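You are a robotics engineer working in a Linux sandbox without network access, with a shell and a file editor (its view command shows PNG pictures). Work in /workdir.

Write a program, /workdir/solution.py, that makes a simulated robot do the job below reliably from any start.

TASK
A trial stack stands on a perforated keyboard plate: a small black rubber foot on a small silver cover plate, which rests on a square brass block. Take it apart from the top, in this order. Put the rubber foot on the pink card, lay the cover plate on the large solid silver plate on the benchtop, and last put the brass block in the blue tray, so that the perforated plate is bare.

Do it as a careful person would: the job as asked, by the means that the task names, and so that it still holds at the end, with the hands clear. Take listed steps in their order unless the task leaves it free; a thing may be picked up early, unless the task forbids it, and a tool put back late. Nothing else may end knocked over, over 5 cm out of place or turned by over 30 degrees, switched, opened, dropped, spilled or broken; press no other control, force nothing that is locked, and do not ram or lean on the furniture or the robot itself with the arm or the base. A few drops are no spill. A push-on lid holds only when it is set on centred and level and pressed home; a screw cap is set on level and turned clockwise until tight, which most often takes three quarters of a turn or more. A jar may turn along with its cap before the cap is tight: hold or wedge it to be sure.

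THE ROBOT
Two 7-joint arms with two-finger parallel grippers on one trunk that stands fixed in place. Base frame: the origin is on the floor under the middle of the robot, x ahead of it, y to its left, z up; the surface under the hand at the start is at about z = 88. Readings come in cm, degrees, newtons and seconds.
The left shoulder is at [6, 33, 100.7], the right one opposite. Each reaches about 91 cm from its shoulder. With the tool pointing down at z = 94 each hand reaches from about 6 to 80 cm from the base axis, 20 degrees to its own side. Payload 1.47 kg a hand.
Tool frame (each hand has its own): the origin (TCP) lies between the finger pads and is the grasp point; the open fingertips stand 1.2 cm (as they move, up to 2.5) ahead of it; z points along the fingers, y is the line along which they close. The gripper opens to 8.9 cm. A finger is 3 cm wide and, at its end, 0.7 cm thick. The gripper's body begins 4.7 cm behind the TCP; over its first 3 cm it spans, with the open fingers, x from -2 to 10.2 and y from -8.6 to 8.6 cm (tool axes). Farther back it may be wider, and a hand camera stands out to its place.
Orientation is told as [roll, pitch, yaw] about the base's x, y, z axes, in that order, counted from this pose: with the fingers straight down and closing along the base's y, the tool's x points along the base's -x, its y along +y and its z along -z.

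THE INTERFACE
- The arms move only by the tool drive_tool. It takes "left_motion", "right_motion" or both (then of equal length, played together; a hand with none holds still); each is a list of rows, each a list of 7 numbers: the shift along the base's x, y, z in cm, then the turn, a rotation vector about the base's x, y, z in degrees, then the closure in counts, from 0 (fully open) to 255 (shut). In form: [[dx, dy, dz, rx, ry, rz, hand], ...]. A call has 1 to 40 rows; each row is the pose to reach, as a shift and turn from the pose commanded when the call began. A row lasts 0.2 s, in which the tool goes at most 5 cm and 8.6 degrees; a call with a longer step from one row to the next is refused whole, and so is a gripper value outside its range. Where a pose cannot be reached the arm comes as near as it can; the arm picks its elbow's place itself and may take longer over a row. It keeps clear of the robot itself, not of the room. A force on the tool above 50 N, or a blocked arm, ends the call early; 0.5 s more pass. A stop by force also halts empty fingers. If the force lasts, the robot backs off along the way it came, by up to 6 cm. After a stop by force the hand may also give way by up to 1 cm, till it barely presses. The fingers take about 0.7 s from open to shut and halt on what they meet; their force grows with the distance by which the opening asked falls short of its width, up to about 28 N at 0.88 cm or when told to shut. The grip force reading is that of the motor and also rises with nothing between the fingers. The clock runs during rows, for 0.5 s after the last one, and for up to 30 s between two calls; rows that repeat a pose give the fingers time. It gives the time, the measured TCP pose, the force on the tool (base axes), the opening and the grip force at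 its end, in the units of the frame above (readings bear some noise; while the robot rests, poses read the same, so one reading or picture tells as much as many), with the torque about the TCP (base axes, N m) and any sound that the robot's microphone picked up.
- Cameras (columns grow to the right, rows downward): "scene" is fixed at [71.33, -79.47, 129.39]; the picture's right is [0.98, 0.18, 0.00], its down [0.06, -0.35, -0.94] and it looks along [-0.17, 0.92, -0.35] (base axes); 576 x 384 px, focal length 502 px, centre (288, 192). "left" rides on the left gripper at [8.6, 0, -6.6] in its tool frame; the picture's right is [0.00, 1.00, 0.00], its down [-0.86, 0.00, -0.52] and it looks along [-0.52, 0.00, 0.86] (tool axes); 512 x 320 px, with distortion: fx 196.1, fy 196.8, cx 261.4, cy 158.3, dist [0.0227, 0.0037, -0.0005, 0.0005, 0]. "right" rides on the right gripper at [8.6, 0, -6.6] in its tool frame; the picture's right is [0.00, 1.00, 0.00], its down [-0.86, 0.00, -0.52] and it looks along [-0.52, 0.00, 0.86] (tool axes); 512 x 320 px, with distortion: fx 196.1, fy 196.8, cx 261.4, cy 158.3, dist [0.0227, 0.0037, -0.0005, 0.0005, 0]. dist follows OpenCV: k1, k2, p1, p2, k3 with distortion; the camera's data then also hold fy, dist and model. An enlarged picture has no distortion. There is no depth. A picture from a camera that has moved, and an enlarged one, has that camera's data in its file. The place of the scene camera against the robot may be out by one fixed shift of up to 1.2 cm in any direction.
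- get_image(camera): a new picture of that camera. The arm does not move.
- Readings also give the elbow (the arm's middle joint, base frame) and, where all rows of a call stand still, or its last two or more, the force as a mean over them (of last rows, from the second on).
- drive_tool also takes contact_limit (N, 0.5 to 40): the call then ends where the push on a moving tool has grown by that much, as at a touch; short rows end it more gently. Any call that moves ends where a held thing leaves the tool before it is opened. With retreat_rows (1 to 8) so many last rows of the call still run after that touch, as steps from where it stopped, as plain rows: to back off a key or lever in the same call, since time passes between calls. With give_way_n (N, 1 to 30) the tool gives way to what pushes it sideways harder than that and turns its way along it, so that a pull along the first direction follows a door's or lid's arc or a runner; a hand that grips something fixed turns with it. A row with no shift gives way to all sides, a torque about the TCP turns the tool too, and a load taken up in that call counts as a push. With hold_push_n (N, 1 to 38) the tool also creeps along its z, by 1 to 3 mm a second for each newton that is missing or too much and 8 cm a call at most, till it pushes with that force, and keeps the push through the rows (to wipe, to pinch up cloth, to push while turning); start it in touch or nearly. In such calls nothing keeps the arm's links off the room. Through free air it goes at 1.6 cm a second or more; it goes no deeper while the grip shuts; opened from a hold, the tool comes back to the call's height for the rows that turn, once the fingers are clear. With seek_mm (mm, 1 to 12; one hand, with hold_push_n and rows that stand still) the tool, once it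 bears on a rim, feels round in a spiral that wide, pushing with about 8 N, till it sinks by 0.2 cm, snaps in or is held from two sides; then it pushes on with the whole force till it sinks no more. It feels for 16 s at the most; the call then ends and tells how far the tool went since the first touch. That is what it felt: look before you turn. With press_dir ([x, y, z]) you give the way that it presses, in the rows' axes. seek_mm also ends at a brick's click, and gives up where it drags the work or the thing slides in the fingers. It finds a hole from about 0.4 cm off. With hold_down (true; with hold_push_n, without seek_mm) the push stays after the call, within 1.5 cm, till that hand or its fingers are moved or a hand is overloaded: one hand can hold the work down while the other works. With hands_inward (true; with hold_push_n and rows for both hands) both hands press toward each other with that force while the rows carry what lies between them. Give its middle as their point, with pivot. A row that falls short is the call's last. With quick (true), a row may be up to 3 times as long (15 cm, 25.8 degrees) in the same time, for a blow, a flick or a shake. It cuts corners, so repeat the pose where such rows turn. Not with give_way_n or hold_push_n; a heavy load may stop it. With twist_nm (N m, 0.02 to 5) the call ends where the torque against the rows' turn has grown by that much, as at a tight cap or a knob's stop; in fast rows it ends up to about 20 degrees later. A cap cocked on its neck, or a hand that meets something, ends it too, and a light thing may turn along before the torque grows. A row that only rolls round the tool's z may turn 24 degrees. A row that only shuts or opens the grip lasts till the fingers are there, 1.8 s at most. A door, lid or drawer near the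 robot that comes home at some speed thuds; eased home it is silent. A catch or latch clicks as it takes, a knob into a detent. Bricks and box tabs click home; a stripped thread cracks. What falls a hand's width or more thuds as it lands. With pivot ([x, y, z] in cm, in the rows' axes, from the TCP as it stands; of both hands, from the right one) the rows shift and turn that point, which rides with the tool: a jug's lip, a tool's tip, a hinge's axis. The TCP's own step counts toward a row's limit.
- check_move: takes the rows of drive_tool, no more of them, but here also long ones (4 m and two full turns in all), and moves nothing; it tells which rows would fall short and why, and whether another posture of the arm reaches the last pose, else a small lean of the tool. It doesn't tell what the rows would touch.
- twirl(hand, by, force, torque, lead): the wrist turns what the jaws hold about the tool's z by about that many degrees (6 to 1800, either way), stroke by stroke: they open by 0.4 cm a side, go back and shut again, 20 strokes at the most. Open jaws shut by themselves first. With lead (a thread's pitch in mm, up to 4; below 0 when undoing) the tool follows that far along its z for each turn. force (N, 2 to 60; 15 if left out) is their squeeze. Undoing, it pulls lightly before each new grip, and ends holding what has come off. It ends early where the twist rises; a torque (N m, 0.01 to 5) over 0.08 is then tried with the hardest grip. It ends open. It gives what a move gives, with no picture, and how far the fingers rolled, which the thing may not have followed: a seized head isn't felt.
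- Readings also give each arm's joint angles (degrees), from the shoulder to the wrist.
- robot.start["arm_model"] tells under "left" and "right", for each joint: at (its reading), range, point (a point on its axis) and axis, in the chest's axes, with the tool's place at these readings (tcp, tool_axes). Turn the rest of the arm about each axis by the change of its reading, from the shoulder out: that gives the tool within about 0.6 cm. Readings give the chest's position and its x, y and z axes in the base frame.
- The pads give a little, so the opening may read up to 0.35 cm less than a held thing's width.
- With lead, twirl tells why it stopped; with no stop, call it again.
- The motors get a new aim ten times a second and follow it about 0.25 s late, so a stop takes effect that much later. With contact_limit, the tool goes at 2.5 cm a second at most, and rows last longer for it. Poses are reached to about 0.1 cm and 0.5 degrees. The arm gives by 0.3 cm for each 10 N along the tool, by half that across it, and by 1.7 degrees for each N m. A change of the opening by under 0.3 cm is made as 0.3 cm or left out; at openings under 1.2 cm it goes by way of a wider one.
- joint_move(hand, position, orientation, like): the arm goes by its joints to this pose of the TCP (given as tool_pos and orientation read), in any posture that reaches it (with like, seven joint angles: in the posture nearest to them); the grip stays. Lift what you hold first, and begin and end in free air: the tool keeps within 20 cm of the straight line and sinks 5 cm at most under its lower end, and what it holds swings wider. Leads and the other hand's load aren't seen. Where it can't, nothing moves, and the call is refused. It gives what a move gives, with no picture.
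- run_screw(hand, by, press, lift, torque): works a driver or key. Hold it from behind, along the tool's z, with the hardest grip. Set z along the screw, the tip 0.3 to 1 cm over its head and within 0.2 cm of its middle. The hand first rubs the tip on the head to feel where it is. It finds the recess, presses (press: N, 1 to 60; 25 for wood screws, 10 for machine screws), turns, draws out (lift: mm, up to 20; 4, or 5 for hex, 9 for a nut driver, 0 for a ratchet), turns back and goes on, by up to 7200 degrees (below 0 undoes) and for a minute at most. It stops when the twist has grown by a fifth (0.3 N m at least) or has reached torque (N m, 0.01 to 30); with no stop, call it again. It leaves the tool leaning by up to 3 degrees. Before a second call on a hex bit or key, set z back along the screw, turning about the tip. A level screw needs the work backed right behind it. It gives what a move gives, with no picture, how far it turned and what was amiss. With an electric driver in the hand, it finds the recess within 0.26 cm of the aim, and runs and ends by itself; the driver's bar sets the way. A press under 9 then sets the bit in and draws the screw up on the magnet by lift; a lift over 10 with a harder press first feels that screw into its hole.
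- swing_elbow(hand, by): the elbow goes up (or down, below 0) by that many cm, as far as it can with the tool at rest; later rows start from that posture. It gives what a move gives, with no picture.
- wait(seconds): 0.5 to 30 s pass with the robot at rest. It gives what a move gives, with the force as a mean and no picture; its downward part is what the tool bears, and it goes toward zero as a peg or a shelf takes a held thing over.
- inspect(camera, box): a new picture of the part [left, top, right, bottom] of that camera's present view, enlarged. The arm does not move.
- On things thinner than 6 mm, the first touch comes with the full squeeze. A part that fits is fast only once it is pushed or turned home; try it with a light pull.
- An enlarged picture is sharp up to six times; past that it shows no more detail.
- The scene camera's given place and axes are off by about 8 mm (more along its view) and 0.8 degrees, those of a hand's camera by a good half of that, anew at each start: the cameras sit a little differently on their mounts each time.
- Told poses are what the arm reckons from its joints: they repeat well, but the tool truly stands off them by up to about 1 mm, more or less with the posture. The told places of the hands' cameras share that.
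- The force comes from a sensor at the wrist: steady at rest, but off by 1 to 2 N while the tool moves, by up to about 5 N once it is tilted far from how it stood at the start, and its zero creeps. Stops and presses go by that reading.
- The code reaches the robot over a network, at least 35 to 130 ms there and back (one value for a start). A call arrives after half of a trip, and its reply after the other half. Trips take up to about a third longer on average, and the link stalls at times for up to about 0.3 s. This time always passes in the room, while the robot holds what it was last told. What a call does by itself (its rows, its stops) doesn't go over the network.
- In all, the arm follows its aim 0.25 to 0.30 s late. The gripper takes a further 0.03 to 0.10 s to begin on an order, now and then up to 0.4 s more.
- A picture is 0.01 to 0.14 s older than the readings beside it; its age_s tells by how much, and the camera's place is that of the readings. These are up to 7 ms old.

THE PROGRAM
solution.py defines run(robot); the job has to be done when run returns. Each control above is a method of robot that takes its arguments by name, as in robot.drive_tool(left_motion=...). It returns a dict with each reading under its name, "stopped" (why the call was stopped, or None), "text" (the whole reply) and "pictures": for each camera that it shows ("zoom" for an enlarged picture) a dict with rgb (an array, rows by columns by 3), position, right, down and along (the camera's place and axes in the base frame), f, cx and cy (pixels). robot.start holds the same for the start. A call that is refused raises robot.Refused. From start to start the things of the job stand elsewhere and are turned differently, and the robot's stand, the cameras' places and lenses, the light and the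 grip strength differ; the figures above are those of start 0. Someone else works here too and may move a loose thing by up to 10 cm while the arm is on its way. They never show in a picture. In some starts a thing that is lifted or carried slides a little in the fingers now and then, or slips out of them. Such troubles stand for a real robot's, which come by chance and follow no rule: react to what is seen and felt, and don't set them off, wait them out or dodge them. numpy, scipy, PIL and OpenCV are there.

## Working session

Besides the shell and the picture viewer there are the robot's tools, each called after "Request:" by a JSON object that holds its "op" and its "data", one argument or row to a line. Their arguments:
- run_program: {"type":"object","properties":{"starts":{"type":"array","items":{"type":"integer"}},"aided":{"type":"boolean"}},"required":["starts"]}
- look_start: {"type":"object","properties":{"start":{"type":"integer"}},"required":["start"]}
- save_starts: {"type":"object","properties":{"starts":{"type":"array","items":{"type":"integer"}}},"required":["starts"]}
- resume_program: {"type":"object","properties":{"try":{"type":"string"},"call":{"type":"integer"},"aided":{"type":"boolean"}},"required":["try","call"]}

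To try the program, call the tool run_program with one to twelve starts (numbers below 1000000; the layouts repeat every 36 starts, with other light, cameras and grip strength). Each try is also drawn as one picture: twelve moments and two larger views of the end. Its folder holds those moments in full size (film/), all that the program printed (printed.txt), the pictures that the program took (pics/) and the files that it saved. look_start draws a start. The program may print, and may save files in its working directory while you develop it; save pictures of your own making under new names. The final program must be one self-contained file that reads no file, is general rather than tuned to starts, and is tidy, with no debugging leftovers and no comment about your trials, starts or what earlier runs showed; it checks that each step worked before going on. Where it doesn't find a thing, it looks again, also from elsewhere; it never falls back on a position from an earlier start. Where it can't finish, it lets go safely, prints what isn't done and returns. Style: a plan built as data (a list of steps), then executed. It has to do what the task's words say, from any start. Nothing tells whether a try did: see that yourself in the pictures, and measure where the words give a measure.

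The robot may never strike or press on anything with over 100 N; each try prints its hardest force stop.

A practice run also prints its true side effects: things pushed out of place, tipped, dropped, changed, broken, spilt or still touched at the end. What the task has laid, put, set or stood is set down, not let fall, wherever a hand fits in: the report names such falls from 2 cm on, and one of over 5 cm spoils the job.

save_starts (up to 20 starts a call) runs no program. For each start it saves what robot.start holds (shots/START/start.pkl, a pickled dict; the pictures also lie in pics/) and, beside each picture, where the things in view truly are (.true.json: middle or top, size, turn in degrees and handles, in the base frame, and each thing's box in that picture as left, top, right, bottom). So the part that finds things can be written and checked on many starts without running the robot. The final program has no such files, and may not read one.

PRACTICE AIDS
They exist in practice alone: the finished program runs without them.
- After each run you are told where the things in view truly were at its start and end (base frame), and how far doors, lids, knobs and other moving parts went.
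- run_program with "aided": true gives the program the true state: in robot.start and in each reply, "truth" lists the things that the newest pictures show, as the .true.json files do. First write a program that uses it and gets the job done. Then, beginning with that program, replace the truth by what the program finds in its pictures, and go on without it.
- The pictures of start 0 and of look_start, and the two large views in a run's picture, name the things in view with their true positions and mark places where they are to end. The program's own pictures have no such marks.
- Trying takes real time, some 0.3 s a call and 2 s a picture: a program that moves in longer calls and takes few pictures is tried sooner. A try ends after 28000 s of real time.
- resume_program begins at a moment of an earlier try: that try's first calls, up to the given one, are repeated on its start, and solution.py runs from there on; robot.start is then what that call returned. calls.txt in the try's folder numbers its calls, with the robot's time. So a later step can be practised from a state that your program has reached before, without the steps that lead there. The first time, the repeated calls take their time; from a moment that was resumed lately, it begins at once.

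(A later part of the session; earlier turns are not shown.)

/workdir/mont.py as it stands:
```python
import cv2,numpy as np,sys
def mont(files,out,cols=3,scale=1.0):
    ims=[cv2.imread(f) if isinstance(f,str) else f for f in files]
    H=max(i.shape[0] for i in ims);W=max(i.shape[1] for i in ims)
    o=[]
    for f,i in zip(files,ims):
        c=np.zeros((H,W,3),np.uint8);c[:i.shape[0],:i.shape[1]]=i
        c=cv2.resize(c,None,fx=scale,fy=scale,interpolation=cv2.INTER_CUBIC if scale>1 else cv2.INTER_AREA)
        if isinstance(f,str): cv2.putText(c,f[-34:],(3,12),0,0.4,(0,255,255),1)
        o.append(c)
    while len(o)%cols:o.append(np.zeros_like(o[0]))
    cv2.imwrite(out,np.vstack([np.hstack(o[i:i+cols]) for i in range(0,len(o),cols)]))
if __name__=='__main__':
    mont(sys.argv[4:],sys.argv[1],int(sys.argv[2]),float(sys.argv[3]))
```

View /workdir/v/a.png

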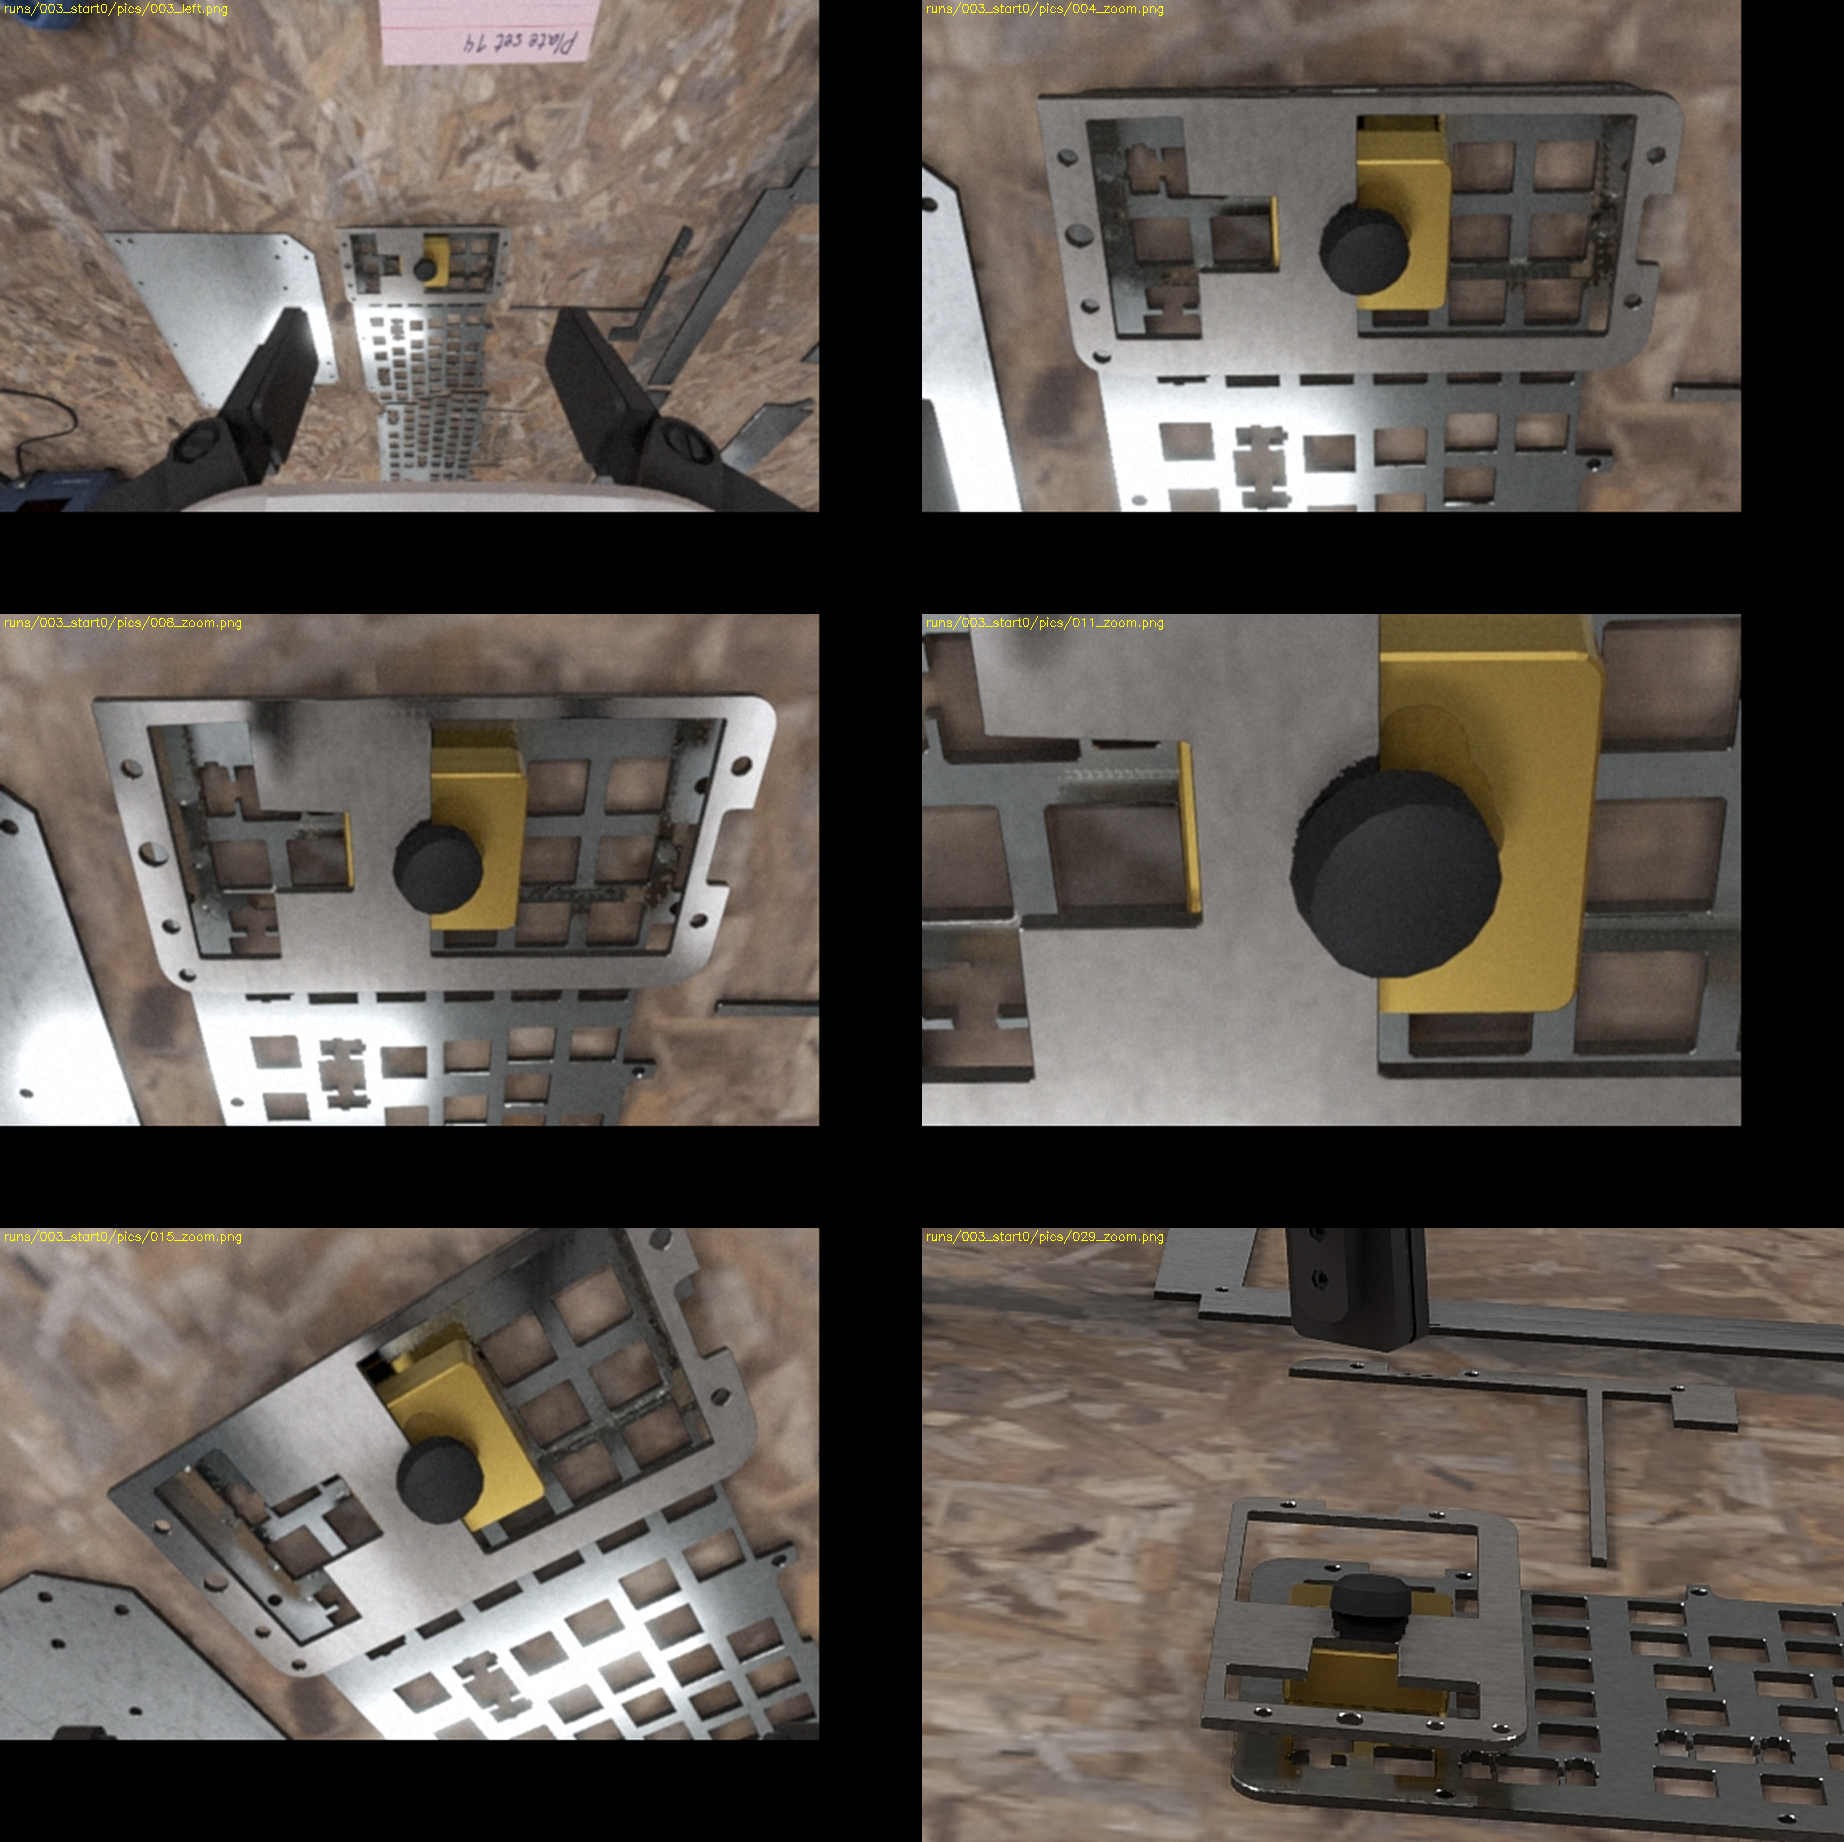

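```bash
cd /workdir; cat > rect.py <<'E'
import cv2,json,numpy as np
def load(f):
    c=json.load(open(f[:-4]+'.json')); c={k:np.array(v) if isinstance(v,list) else v for k,v in c.items()}
    c['rgb']=cv2.imread(f)[...,::-1].copy(); return c
def proj(c,P):
    v=P-c['position']; z=v@c['along']; x=v@c['right']/z; y=v@c['down']/z
    if 'dist' in c:
        k1,k2,p1,p2,k3=c['dist']; r=x*x+y*y; g=1+k1*r+k2*r*r+k3*r**3
        x,y=x*g+2*p1*x*y+p2*(r+2*x*x), y*g+p1*(r+2*y*y)+2*p2*x*y
    return c['cx']+c['f']*x, c['cy']+c.get('fy',c['f'])*y
def rect(c,x0,x1,y0,y1,z,s):
    X,Y=np.meshgrid(np.arange(x0,x1,1/s),np.arange(y0,y1,1/s),indexing='ij')
    u,v=proj(c,np.stack([X,Y,0*X+z],-1))
    return cv2.remap(c['rgb'],u.astype('f4'),v.astype('f4'),cv2.INTER_CUBIC)
if __name__=='__main__':
    o=[]
    for f in ['004','008']:
        im=rect(load(f'runs/003_start0/pics/{f}_zoom.png'),66.5,76.5,1.3,17.3,90,70)[...,::-1].copy()
        for i in range(17): cv2.line(im,(i*70,0),(i*70,12),(0,255,0)); cv2.putText(im,str(i-8),(i*70+2,24),0,.45,(0,255,0))
        for i in range(11): cv2.line(im,(0,i*70),(12,i*70),(0,255,0)); cv2.putText(im,str(i-5),(14,i*70+4),0,.45,(0,255,0))
        o.append(im)
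    cv2.imwrite('v/a.png',np.vstack(o))
E
python3 rect.py
cat > kin.py <<'E'
import numpy as np,pickle
from scipy.spatial.transform import Rotation as Rot
from scipy.optimize import least_squares
d=pickle.load(open('shots/0/start.pkl','rb'))
R0=np.diag([-1.,1,-1])
def fk(m,q):
    R=np.eye(3);t=np.zeros(3);pts=[]
    for a,p,ax,qq in zip(m['at'],m['point'],m['axis'],q):
        p=np.array(p);ax=np.array(ax)/np.linalg.norm(ax);pts.append(R@p+t+[0,0,100.7])
        r=Rot.from_rotvec(ax*np.radians(qq-a)).as_matrix()
        t=R@(p-r@p)+t;R=R@r
    return R@m['tcp']+t+[0,0,100.7],R@np.array(m['tool_axes']).T,pts
if __name__=='__main__':
    for h in ['left','right']:
        m=d['arm_model'][h]
        for q in ([0]*7,[0,50,0,50,0,50,0],[0,60,0,10,0,90,0],[175.3, -57.9, -100.4, 44.1, -60.1, 106.1, -139.3]):
            p,R,pts=fk(m,q);print(h,q,p.round(1),R.round(2).tolist(),np.round(pts,1).tolist())
E
python3 kin.py
```

```text
left [0, 0, 0, 0, 0, 0, 0] [ -4.1  33.  188.9] [[-1.0, -0.0, -0.0], [0.0, -1.0, 0.0], [-0.0, 0.0, 1.0]] [[6.0, 33.0, 100.7], [6.0, 33.0, 100.7], [6.0, 33.0, 130.0], [11.3, 33.0, 130.0], [3.5, 33.0, 164.2], [3.5, 33.0, 164.2], [-4.1, 33.0, 173.9]]
left [0, 50, 0, 50, 0, 50, 0] [85.8 33.  99.6] [[0.87, -0.0, 0.5], [-0.0, -1.0, -0.0], [0.5, 0.0, -0.87]] [[6.0, 33.0, 100.7], [6.0, 33.0, 100.7], [28.4, 33.0, 119.5], [31.8, 33.0, 115.5], [66.9, 33.0, 117.2], [66.9, 33.0, 117.2], [78.3, 33.0, 112.6]]
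left [0, 60, 0, 10, 0, 90, 0] [ 79.1  33.  109.2] [[0.94, -0.0, 0.34], [-0.0, -1.0, -0.0], [0.34, 0.0, -0.94]] [[6.0, 33.0, 100.7], [6.0, 33.0, 100.7], [31.4, 33.0, 115.4], [34.0, 33.0, 110.8], [63.5, 33.0, 129.8], [63.5, 33.0, 129.8], [74.0, 33.0, 123.3]]
left [175.3, -57.9, -100.4, 44.1, -60.1, 106.1, -139.3] [ 65.9   9.3 103.9] [[-1.0, -0.0, -0.0], [-0.0, 1.0, 0.0], [0.0, 0.0, -1.0]] [[6.0, 33.0, 100.7], [6.0, 33.0, 100.7], [30.7, 35.0, 116.3], [31.7, 29.9, 115.5], [60.2, 14.2, 128.6], [60.2, 14.2, 128.6], [65.9, 9.3, 118.9]]
right [0, 0, 0, 0, 0, 0, 0] [ -4.1 -33.  188.9] [[-1.0, 0.0, 0.0], [-0.0, -1.0, -0.0], [0.0, -0.0, 1.0]] [[6.0, -33.0, 100.7], [6.0, -33.0, 100.7], [6.0, -33.0, 130.0], [11.3, -33.0, 130.0], [3.5, -33.0, 164.2], [3.5, -33.0, 164.2], [-4.1, -33.0, 174.0]]
right [0, 50, 0, 50, 0, 50, 0] [ 85.8 -33.   99.6] [[0.87, -0.0, 0.5], [-0.0, -1.0, -0.0], [0.5, -0.0, -0.87]] [[6.0, -33.0, 100.7], [6.0, -33.0, 100.7], [28.4, -33.0, 119.5], [31.8, -33.0, 115.5], [66.9, -33.0, 117.2], [66.9, -33.0, 117.2], [78.3, -33.0, 112.6]]
right [0, 60, 0, 10, 0, 90, 0] [ 79.1 -33.  109.2] [[0.94, -0.0, 0.34], [-0.0, -1.0, -0.0], [0.34, 0.0, -0.94]] [[6.0, -33.0, 100.7], [6.0, -33.0, 100.7], [31.4, -33.0, 115.3], [34.0, -33.0, 110.8], [63.5, -33.0, 129.8], [63.5, -33.0, 129.8], [74.0, -33.0, 123.3]]
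right [175.3, -57.9, -100.4, 44.1, -60.1, 106.1, -139.3] [ 65.9  -9.3 103.9] [[-1.0, 0.0, -0.0], [0.0, 1.0, -0.0], [0.0, -0.0, -1.0]] [[6.0, -33.0, 100.7], [6.0, -33.0, 100.7], [30.7, -35.0, 116.3], [31.7, -29.9, 115.5], [60.2, -14.2, 128.6], [60.2, -14.2, 128.6], [66.0, -9.3, 118.9]]
```

View /workdir/v/a.png

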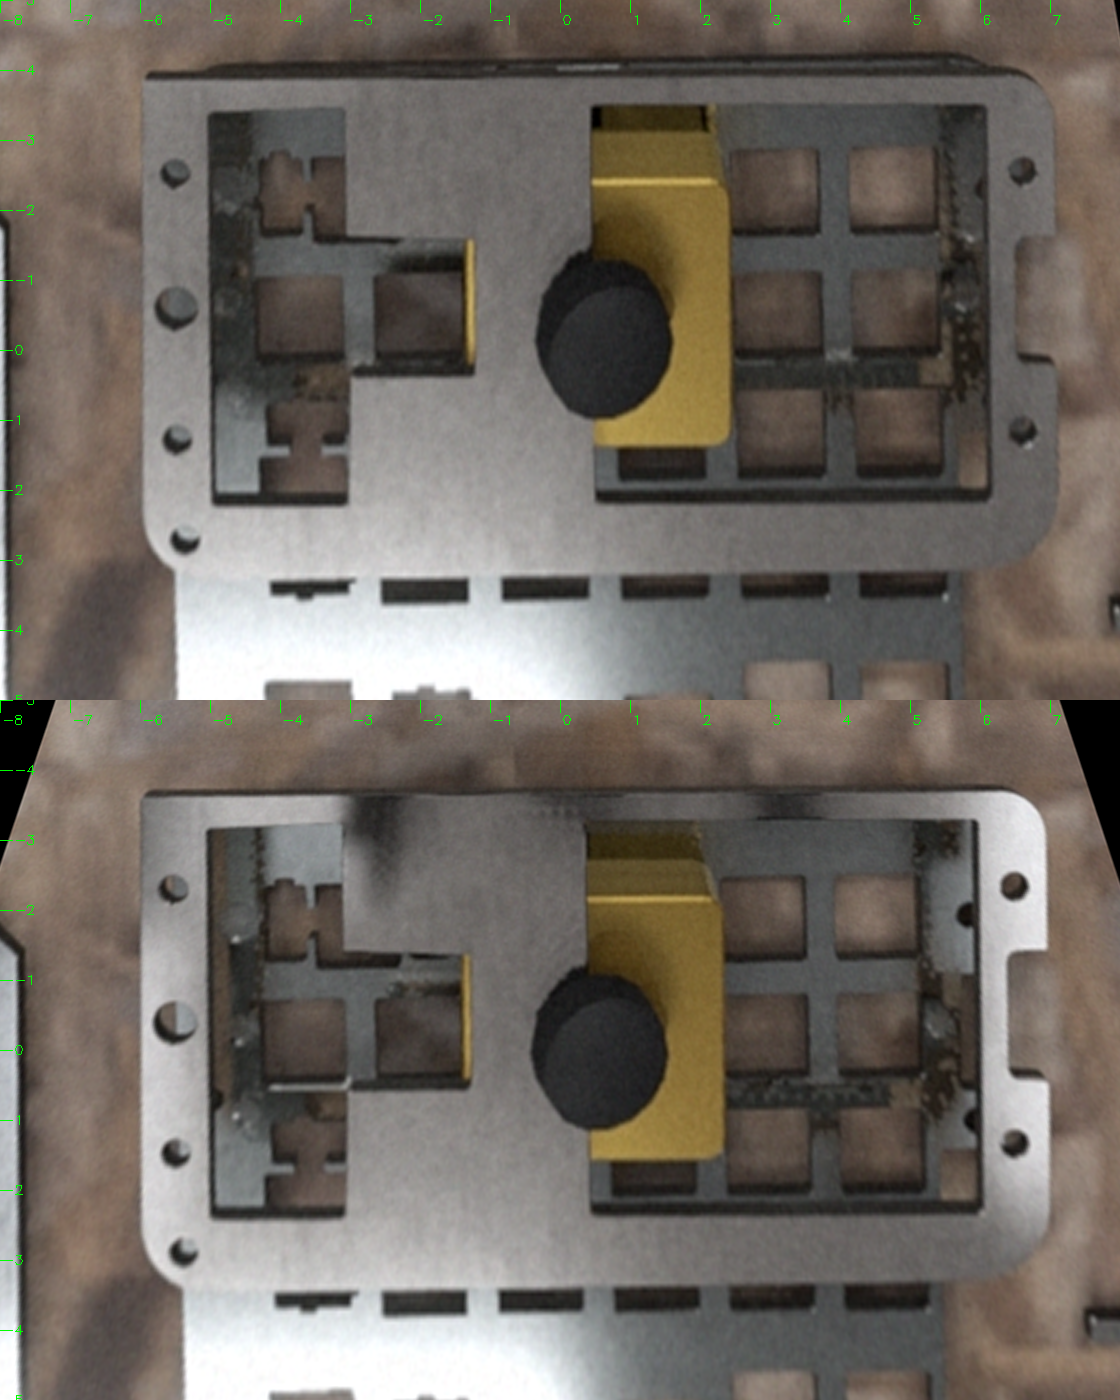

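```bash
cd /workdir; cat > reach.py <<'E'
import numpy as np,json
S={'L':np.array([6,33,100.7]),'R':np.array([6,-33,100.7])}
def dist(h,P,th,az=0):
    th=np.radians(th);az=np.radians(az);z=np.array([np.sin(th)*np.cos(az),np.sin(th)*np.sin(az),-np.cos(th)])
    v=np.array(P)-(24.7+2.5)*z-S[h];a=v@z;r=np.linalg.norm(v-a*z)
    return np.hypot(a,r-7.6)
def lean(h,P,radial=False,D=64.0):
    az=np.degrees(np.arctan2(P[1]-S[h][1],P[0]-6)) if radial else 0
    for t in range(0,70):
        if dist(h,P,t,az)<D: return t
    return 99
seen=set()
for s in range(36):
    T={}
    for c in ['scene','left','right']:
        for t in json.load(open(f'shots/{s}/pics/000_{c}.true.json'))['things']:
            if 'size' in t and 'centre' in t: T[t['name']]=t
    b=np.array(T['brass case foot']['centre']);tr=np.array(T['finished parts tray']['centre'])
    up=np.array([0,0,4])
    o=f'{s} {b[:2]} '
    for h in 'LR':
        e=6.2 if h=='L' else -6.2
        o+=f"| {h}: foot {lean(h,b+up,1)} blk {lean(h,b+up)} tray {lean(h,tr+up,1)}  cov {lean(h,b+up+[0,e,0])} near {lean(h,b+up+[3,e-17.8,0])} mid {lean(h,b+up+[9.2,e-17.8,0])} "
    print(o)
E
python3 reach.py
```

```text
0 [71.5  9.2] | L: foot 3 blk 3 tray 0  cov 0 near 20 mid 33 | R: foot 19 blk 23 tray 0  cov 14 near 5 mid 17 
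1 [71.5  9.2] | L: foot 3 blk 3 tray 35  cov 0 near 20 mid 33 | R: foot 19 blk 23 tray 0  cov 14 near 5 mid 17 
2 [76.5 14.2] | L: foot 9 blk 9 tray 0  cov 7 near 25 mid 39 | R: foot 35 blk 44 tray 0  cov 32 near 18 mid 32 
3 [61.5  9.2] | L: foot 0 blk 0 tray 0  cov 0 near 0 mid 12 | R: foot 3 blk 3 tray 0  cov 0 near 0 mid 0 
4 [71.5  4.2] | L: foot 6 blk 7 tray 0  cov 2 near 26 mid 41 | R: foot 14 blk 16 tray 0  cov 9 near 3 mid 15 
5 [71.5 -0.8] | L: foot 11 blk 12 tray 30  cov 6 near 35 mid 53 | R: foot 9 blk 10 tray 0  cov 4 near 1 mid 13 
6 [71.5 14.3] | L: foot 0 blk 0 tray 0  cov 0 near 14 mid 27 | R: foot 25 blk 32 tray 0  cov 21 near 8 mid 21 
7 [66.5  4.2] | L: foot 0 blk 0 tray 0  cov 0 near 16 mid 29 | R: foot 5 blk 6 tray 0  cov 0 near 0 mid 5 
8 [71.5  4.2] | L: foot 6 blk 7 tray 12  cov 2 near 26 mid 41 | R: foot 14 blk 16 tray 0  cov 9 near 3 mid 15 
9 [61.5  4.2] | L: foot 0 blk 0 tray 0  cov 0 near 6 mid 19 | R: foot 0 blk 0 tray 0  cov 0 near 0 mid 0 
10 [61.5  9.2] | L: foot 0 blk 0 tray 0  cov 0 near 0 mid 12 | R: foot 3 blk 3 tray 0  cov 0 near 0 mid 0 
11 [61.5  9.2] | L: foot 0 blk 0 tray 0  cov 0 near 0 mid 12 | R: foot 3 blk 3 tray 0  cov 0 near 0 mid 0 
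12 [61.5 14.2] | L: foot 0 blk 0 tray 0  cov 0 near 0 mid 7 | R: foot 9 blk 12 tray 0  cov 2 near 0 mid 1 
13 [61.5 14.2] | L: foot 0 blk 0 tray 0  cov 0 near 0 mid 7 | R: foot 9 blk 12 tray 0  cov 2 near 0 mid 1 
14 [61.5  4.3] | L: foot 0 blk 0 tray 4  cov 0 near 6 mid 18 | R: foot 0 blk 0 tray 0  cov 0 near 0 mid 0 
15 [61.5  4.2] | L: foot 0 blk 0 tray 0  cov 0 near 6 mid 19 | R: foot 0 blk 0 tray 0  cov 0 near 0 mid 0 
16 [66.5  4.2] | L: foot 0 blk 0 tray 0  cov 0 near 16 mid 29 | R: foot 5 blk 6 tray 0  cov 0 near 0 mid 5 
17 [66.5  4.3] | L: foot 0 blk 0 tray 0  cov 0 near 16 mid 29 | R: foot 5 blk 6 tray 0  cov 0 near 0 mid 5 
18 [61.5  4.2] | L: foot 0 blk 0 tray 0  cov 0 near 6 mid 19 | R: foot 0 blk 0 tray 0  cov 0 near 0 mid 0 
19 [61.5  9.2] | L: foot 0 blk 0 tray 0  cov 0 near 0 mid 12 | R: foot 3 blk 3 tray 0  cov 0 near 0 mid 0 
20 [66.5 19.2] | L: foot 0 blk 0 tray 0  cov 0 near 0 mid 12 | R: foot 23 blk 32 tray 0  cov 19 near 2 mid 15 
21 [66.5 14.2] | L: foot 0 blk 0 tray 0  cov 0 near 4 mid 17 | R: foot 17 blk 21 tray 0  cov 11 near 0 mid 11 
22 [66.5  9.3] | L: foot 0 blk 0 tray 0  cov 0 near 10 mid 22 | R: foot 11 blk 13 tray 0  cov 5 near 0 mid 8 
23 [61.5 -0.8] | L: foot 0 blk 0 tray 0  cov 0 near 14 mid 27 | R: foot 0 blk 0 tray 0  cov 0 near 0 mid 0 
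24 [66.5  9.2] | L: foot 0 blk 0 tray 0  cov 0 near 10 mid 22 | R: foot 11 blk 13 tray 0  cov 5 near 0 mid 7 
25 [71.5 -0.8] | L: foot 11 blk 12 tray 0  cov 6 near 35 mid 53 | R: foot 9 blk 10 tray 0  cov 4 near 1 mid 13 
26 [61.5  9.2] | L: foot 0 blk 0 tray 0  cov 0 near 0 mid 12 | R: foot 3 blk 3 tray 0  cov 0 near 0 mid 0 
27 [66.5  9.2] | L: foot 0 blk 0 tray 2  cov 0 near 10 mid 22 | R: foot 11 blk 13 tray 0  cov 5 near 0 mid 7 
28 [66.5  9.2] | L: foot 0 blk 0 tray 0  cov 0 near 10 mid 22 | R: foot 11 blk 13 tray 0  cov 5 near 0 mid 7 
29 [61.5  4.2] | L: foot 0 blk 0 tray 0  cov 0 near 6 mid 19 | R: foot 0 blk 0 tray 0  cov 0 near 0 mid 0 
30 [61.5  4.2] | L: foot 0 blk 0 tray 0  cov 0 near 6 mid 19 | R: foot 0 blk 0 tray 0  cov 0 near 0 mid 0 
31 [61.5 14.2] | L: foot 0 blk 0 tray 0  cov 0 near 0 mid 7 | R: foot 9 blk 12 tray 0  cov 2 near 0 mid 1 
32 [61.5  4.2] | L: foot 0 blk 0 tray 0  cov 0 near 6 mid 19 | R: foot 0 blk 0 tray 0  cov 0 near 0 mid 0 
33 [71.5 14.2] | L: foot 0 blk 0 tray 5  cov 0 near 14 mid 27 | R: foot 25 blk 32 tray 0  cov 21 near 8 mid 21 
34 [71.5  9.3] | L: foot 3 blk 3 tray 16  cov 0 near 20 mid 33 | R: foot 19 blk 23 tray 0  cov 14 near 5 mid 17 
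35 [61.5 14.2] | L: foot 0 blk 0 tray 0  cov 0 near 0 mid 7 | R: foot 9 blk 12 tray 0  cov 2 near 0 mid 1 
```

```bash
cd /workdir; cat > lib0.py <<'E'
import numpy as np, cv2, pickle
from scipy.spatial.transform import Rotation as Rot
from scipy.optimize import least_squares
R0=np.diag([-1.,1,-1])
def E(*e): return Rot.from_euler('xyz',e,degrees=True)
def ori(yaw,lean=0,az=0):
    a=np.radians(az); return Rot.from_rotvec(np.radians(lean)*np.array([np.sin(a),-np.cos(a),0]))*E(0,0,yaw)
def fk(m,q):
    R=np.eye(3);t=np.zeros(3)
    for a,p,ax,qq in zip(m['at'],m['point'],m['axis'],q):
        p=np.array(p);ax=np.array(ax)/np.linalg.norm(ax)
        r=Rot.from_rotvec(ax*np.radians(qq-a)).as_matrix()
        t=R@(p-r@p)+t;R=R@r
    return R@m['tcp']+t+[0,0,100.7],R@np.array(m['tool_axes']).T
def ik(m,p,q):
    M=q.as_matrix()@R0
    def f(x):
        a,b=fk(m,x); return np.r_[a-p,30*Rot.from_matrix(b@M.T).as_rotvec(),x[2]*.01]
    s=least_squares(f,[20,30,0,80,0,50,0]); return s.x
class Bot:
    def __init__(s,robot): s.robot=robot; s.r=robot.start; s.g={'left':0,'right':0}
    def pose(s,h): return np.array(s.r[h+'_tool_pos'],float), E(*s.r[h+'_orientation'])
    def show(s,h,tag=''):
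        r=s.r; print(tag,h,'t',r['t'],r[h+'_tool_pos'],r[h+'_orientation'],'F',r[h+'_force'],'T',r[h+'_wrist_torque'],'gap',r[h+'_finger_gap'],r[h+'_gripper_force'],r[h+'_joint angles'],r['stopped'],[l for l in r['text'].split('\n') if not l.startswith(('left_','right_','chest','t:')) and 'allow' not in l])
    def rows(s,h,p,q,g,step=3):
        p0,q0=s.pose(h)
        d=np.array(p)-p0; rv=(q*q0.inv()).as_rotvec(degrees=True)
        n=min(38,int(max(np.linalg.norm(d)/step,np.linalg.norm(rv)/6,1))+1)
        return [[float(x) for x in [*(d*k/n),*(rv*k/n),g]] for k in range(1,n+1)]
    def go(s,h,p,q=None,g=None,step=3,tag='',hold=1,**k):
        if g is not None: s.g[h]=g
        if q is None: q=s.pose(h)[1]
        rows=s.rows(h,p,q,s.g[h],step)
        s.r=s.robot.drive_tool(**{h+'_motion':rows+rows[-1:]*hold},**k); s.show(h,tag)
    def grip(s,h,g):
        s.g[h]=g; s.r=s.robot.drive_tool(**{h+'_motion':[[0,0,0,0,0,0,g]]*3}); s.show(h,'grip')
    def check(s,h,p,q):
        print('check',h,p,q.as_euler('xyz',degrees=True).round(),s.robot.check_move(**{h+'_motion':s.rows(h,p,q,s.g[h])})['text'])
    def jm(s,h,p,q):
        j=ik(s.robot.start['arm_model'][h],np.array(p),q); print('like',j.round())
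        try: s.r=s.robot.joint_move(hand=h,position=[float(x) for x in p],orientation=q.as_euler('xyz',degrees=True).tolist(),like=j.tolist()); s.show(h,'jm')
        except s.robot.Refused as e: print('refused',e)
    def zoom(s,h,P,w):
        c=s.robot.get_image(camera=h)['pictures'][h]
        v=np.array(P)-c['position']; z=v@c['along']
        u=c['cx']+c['f']*(v@c['right'])/z; vv=c['cy']+c['f']*(v@c['down'])/z
        W,H=c['rgb'].shape[1],c['rgb'].shape[0]; hh=w*H/W
        u=np.clip(u,w,W-w); vv=np.clip(vv,hh,H-hh)
        return s.robot.inspect(camera=h,box=[int(u-w),int(vv-hh),int(u+w),int(vv+hh)])
    def truth(s,cams=('left','right','scene')):
        T={}
        for c in cams:
            for t in s.robot.get_image(camera=c)['truth']:
                if 'centre' in t and 'size' in t: T[t['name']]=t
        return T
E
cat lib0.py > solution.py; cat >> solution.py <<'E'
def run(robot):
    b=Bot(robot)
    print(type(robot.start['truth']), str(robot.start['truth'])[:300])
    b.jm('left',[50,20,112],ori(180,20))
    robot.get_image(camera='left')
    b.jm('right',[50,-22,112],ori(180,20))
    robot.get_image(camera='right')
    robot.get_image(camera='scene')
    for l in (0,4,8,12): b.check('left',[76.5,14.2,94],ori(180,l))
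    for l in (18,22,26,30): b.check('left',[79.5,2.6,94],ori(180,l))
    b.go('left',[72,14.2,104],ori(180,15)); b.zoom('left',[76.5,14.2,90],100)
    b.go('left',[76.5,14.2,98],ori(180,15)); b.zoom('left',[76.5,14.2,90],140)
    b.go('left',[79.5,2.6,96],ori(180,30)); robot.get_image(camera='left'); robot.get_image(camera='scene')
    b.go('left',[58,18,96],ori(180,15))
    b.go('left',[35,0,96],ori(180,15))
    b.go('left',[30,-10,96],ori(180,0))
    b.go('left',[70,10,106],ori(180,15))
E
```

```text
(no output)
```

Request:
{"op": "run_program", "data": {
  "starts": [2],
  "aided": true
}}

```text
start 2: the program ran to its end; ended at 27 s after 26 calls; force stops 0; side effects: none; picture: runs/004_start2/film.png
truly, at the start (base frame, cm): rubber foot middle [76.5, 14.4, 90.4], turned -90.0 degrees; index card middle [58.5, 18.0, 88.0], turned -90.0 degrees; arrow key cover plate middle [76.5, 14.3, 89.9], turned -90.0 degrees; short base plate middle [85.7, -3.6, 88.1], turned -91.0 degrees; brass case foot middle [76.5, 14.2, 89.0], turned -90.0 degrees; finished parts tray top [49.8, -3.5, 88.3], turned -18.0 degrees; finished parts tray middle [49.8, -3.5, 89.0], turned -18.0 degrees; red test key middle [70.0, -28.6, 91.5], slid to -0.0 (shut 0.0, open 0.4)
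truly, at the end (base frame, cm): rubber foot middle [76.5, 14.4, 90.4], turned -90.0 degrees; index card middle [58.5, 18.0, 88.0], turned -90.0 degrees; arrow key cover plate middle [76.5, 14.3, 89.9], turned -90.0 degrees; short base plate middle [85.7, -3.6, 88.1], turned -91.0 degrees; brass case foot middle [76.5, 14.2, 89.0], turned -90.0 degrees; finished parts tray top [49.8, -3.5, 88.3], turned -18.0 degrees; number-pad switch plate middle [85.0, 14.4, 88.1], turned -89.0 degrees; red test key middle [70.0, -28.6, 91.5], slid to -0.0 (shut 0.0, open 0.4); finished parts tray middle [49.8, -3.5, 89.0], turned -18.0 degrees; yellow test key middle [70.0, -31.0, 91.5], slid to -0.0 (shut 0.0, open 0.4); green test key middle [70.0, -33.4, 91.5], slid to -0.0 (shut 0.0, open 0.4); divider strip middle [80.0, 29.3, 88.1], turned -91.0 degrees; blue test key middle [70.0, -35.8, 91.5], slid to -0.0 (shut 0.0, open 0.4); key tester middle [73.0, -33.0, 89.4], turned -90.0 degrees; red-stem key switch middle [69.7, -46.5, 89.2], turned -66.0 degrees; red-stem key switch middle [73.5, -46.2, 89.2], turned -91.0 degrees
truly, parts that move: red test key slides from 0 (shut) to 4 (open) mm: -0 at the start, -0 to -0 on the way, -0 at the end; yellow test key slides from 0 (shut) to 4 (open) mm: -0 at the start, -0 to -0 on the way, -0 at the end; green test key slides from 0 (shut) to 4 (open) mm: -0 at the start, -0 to -0 on the way, -0 at the end; blue test key slides from 0 (shut) to 4 (open) mm: -0 at the start, -0 to -0 on the way, -0 at the end
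 18.7] None []
check left [76.5, 14.2, 94] [  0.   0. 180.] left hand would fall short: row 11 (row 11: the arm is stretched; short by 3.1 cm and 2.0 degrees; no clear posture reaches the last pose from here; it does with the tool turned by [0.0, -30.0, 0.0] degrees about the base axes)
check left [76.5, 14.2, 94] [  0.   4. 180.] left hand would fall short: row 11 (row 11: the arm is stretched; short by 1.3 cm and 1.0 degrees; no clear posture reaches the last pose from here; it does with the tool turned by [0.0, -15.0, 0.0] degrees about the base axes)
check left [76.5, 14.2, 94] [  0.   8. 180.] every row is in reach
check left [76.5, 14.2, 94] [  0.  12. 180.] every row is in reach
check left [79.5, 2.6, 94] [  0.  18. 180.] left hand would fall short: row 13 (row 13: the arm is stretched; short by 2.5 cm and 0.0 degrees; no clear posture reaches the last pose from here; it does with the tool turned by [0.0, -30.0, 0.0] degrees about the base axes)
check left [79.5, 2.6, 94] [  0.  22. 180.] left hand would fall short: row 13 (row 13: the arm is stretched; short by 0.6 cm and 0.0 degrees; no clear posture reaches the last pose from here; it does with the tool turned by [0.0, -15.0, 0.0] degrees about the base axes)
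check left [79.5, 2.6, 94] [  0.  26. 180.] every row is in reach
check left [79.5, 2.6, 94] [  0.  30. 180.] every row is in reach
 left t 11.7 [72.01, 14.16, 103.95] [0.2, 15.0, -179.8] F [0.1, 0.2, 0.1] T [-0.04, 0.02, -0.01] gap 8.88 0.0 [17.1, 32.5, 0.3, 64.8, -4.8, 68.3, 18.7] None []
 left t 13.3 [76.53, 14.21, 98.01] [0.0, 15.1, 179.6] F [-0.1, 0.6, -0.2] T [-0.08, -0.02, -0.02] gap 8.88 0.0 [16.0, 44.8, 0.2, 54.4, -4.5, 66.3, 17.0] None []
 left t 15.3 [79.47, 2.55, 96.04] [0.2, 30.0, -179.7] F [-0.2, 0.2, -0.2] T [-0.03, -0.04, -0.01] gap 8.88 0.0 [27.5, 52.3, -4.5, 51.0, -11.7, 49.9, 31.2] None []
 left t 18.1 [57.94, 18.07, 95.94] [0.0, 15.1, 179.9] F [-0.2, 0.3, 0.2] T [-0.05, -0.02, -0.01] gap 8.88 0.1 [20.5, 4.2, -3.1, 117.9, -6.0, 43.6, 21.1] None []
 left t 20.9 [35.07, 0.02, 96.07] [0.0, 15.1, 179.8] F [0.1, 0.1, 0.3] T [-0.01, 0.02, 0.01] gap 8.88 0.1 [34.9, -12.1, 17.9, 133.5, -10.9, 49.2, 59.0] None []
 left t 22.5 [30.03, -10.04, 95.95] [-0.5, 0.0, -179.8] F [-0.4, 0.3, 0.1] T [-0.04, -0.07, 0.01] gap 8.88 0.2 [39.0, 5.6, 22.7, 112.0, -2.6, 63.3, 63.0] None []
 left t 26.7 [70.05, 10.03, 106.06] [0.1, 14.7, -179.9] F [-0.4, 0.3, 0.0] T [-0.05, -0.06, -0.01] gap 8.88 0.0 [17.5, 32.4, 6.5, 61.4, -9.3, 72.8, 24.3] None []
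```

```bash
cd /workdir; head -8 runs/004_start2/printed.txt | cut -c1-400; P=runs/004_start2/pics; ls $P | grep png; python3 mont.py v/a.png 3 1 $(ls $P/*.png | tail -n +4)
```

```text
<class 'list'> [{'name': 'rubber foot', 'centre': [76.5, 14.4, 90.4], 'size': [2.0, 2.0, 0.8], 'yaw': -90.0, 'tilt': 16, 'foot_top_z': [89.7, 91.0]}, {'name': 'index card', 'centre': [58.5, 18.0, 88.0], 'size': [12.7, 7.6, 0.0], 'yaw': -90.0, 'tilt': 0, 'foot_top_z': [88.0, 88.0]}, {'name': 'arrow key cover plate'
like [ 19. -19.   0. 117.  -7.  63.  22.]
jm left t 4.0 [49.97, 20.02, 112.02] [-0.1, 19.9, -179.9] F [-0.1, -0.3, 0.1] T [0.05, -0.01, 0.02] gap 8.88 0.0 [18.7, -18.5, 0.7, 116.9, -7.2, 63.0, 21.7] None []
like [ 17. -20.  -0. 118.  -6.  63.  19.]
jm right t 8.2 [50.04, -22.04, 111.95] [0.1, 19.8, -179.9] F [0.0, 0.0, 0.0] T [-0.01, 0.0, 0.0] gap 8.88 0.0 [17.2, -19.7, -0.5, 118.0, -6.5, 62.7, 18.7] None []
check left [76.5, 14.2, 94] [  0.   0. 180.] left hand would fall short: row 11 (row 11: the arm is stretched; short by 3.1 cm and 2.0 degrees; no clear posture reaches the last pose from here; it does with the tool turned by [0.0, -30.0, 0.0] degrees about the base axes)
check left [76.5, 14.2, 94] [  0.   4. 180.] left hand would fall short: row 11 (row 11: the arm is stretched; short by 1.3 cm and 1.0 degrees; no clear posture reaches the last pose from here; it does with the tool turned by [0.0, -15.0, 0.0] degrees about the base axes)
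check left [76.5, 14.2, 94] [  0.   8. 180.] every row is in reach
000_left.png
000_right.png
000_scene.png
002_left.png
005_right.png
006_scene.png
016_left.png
017_zoom.png
019_left.png
021_zoom.png
023_left.png
024_scene.png
```

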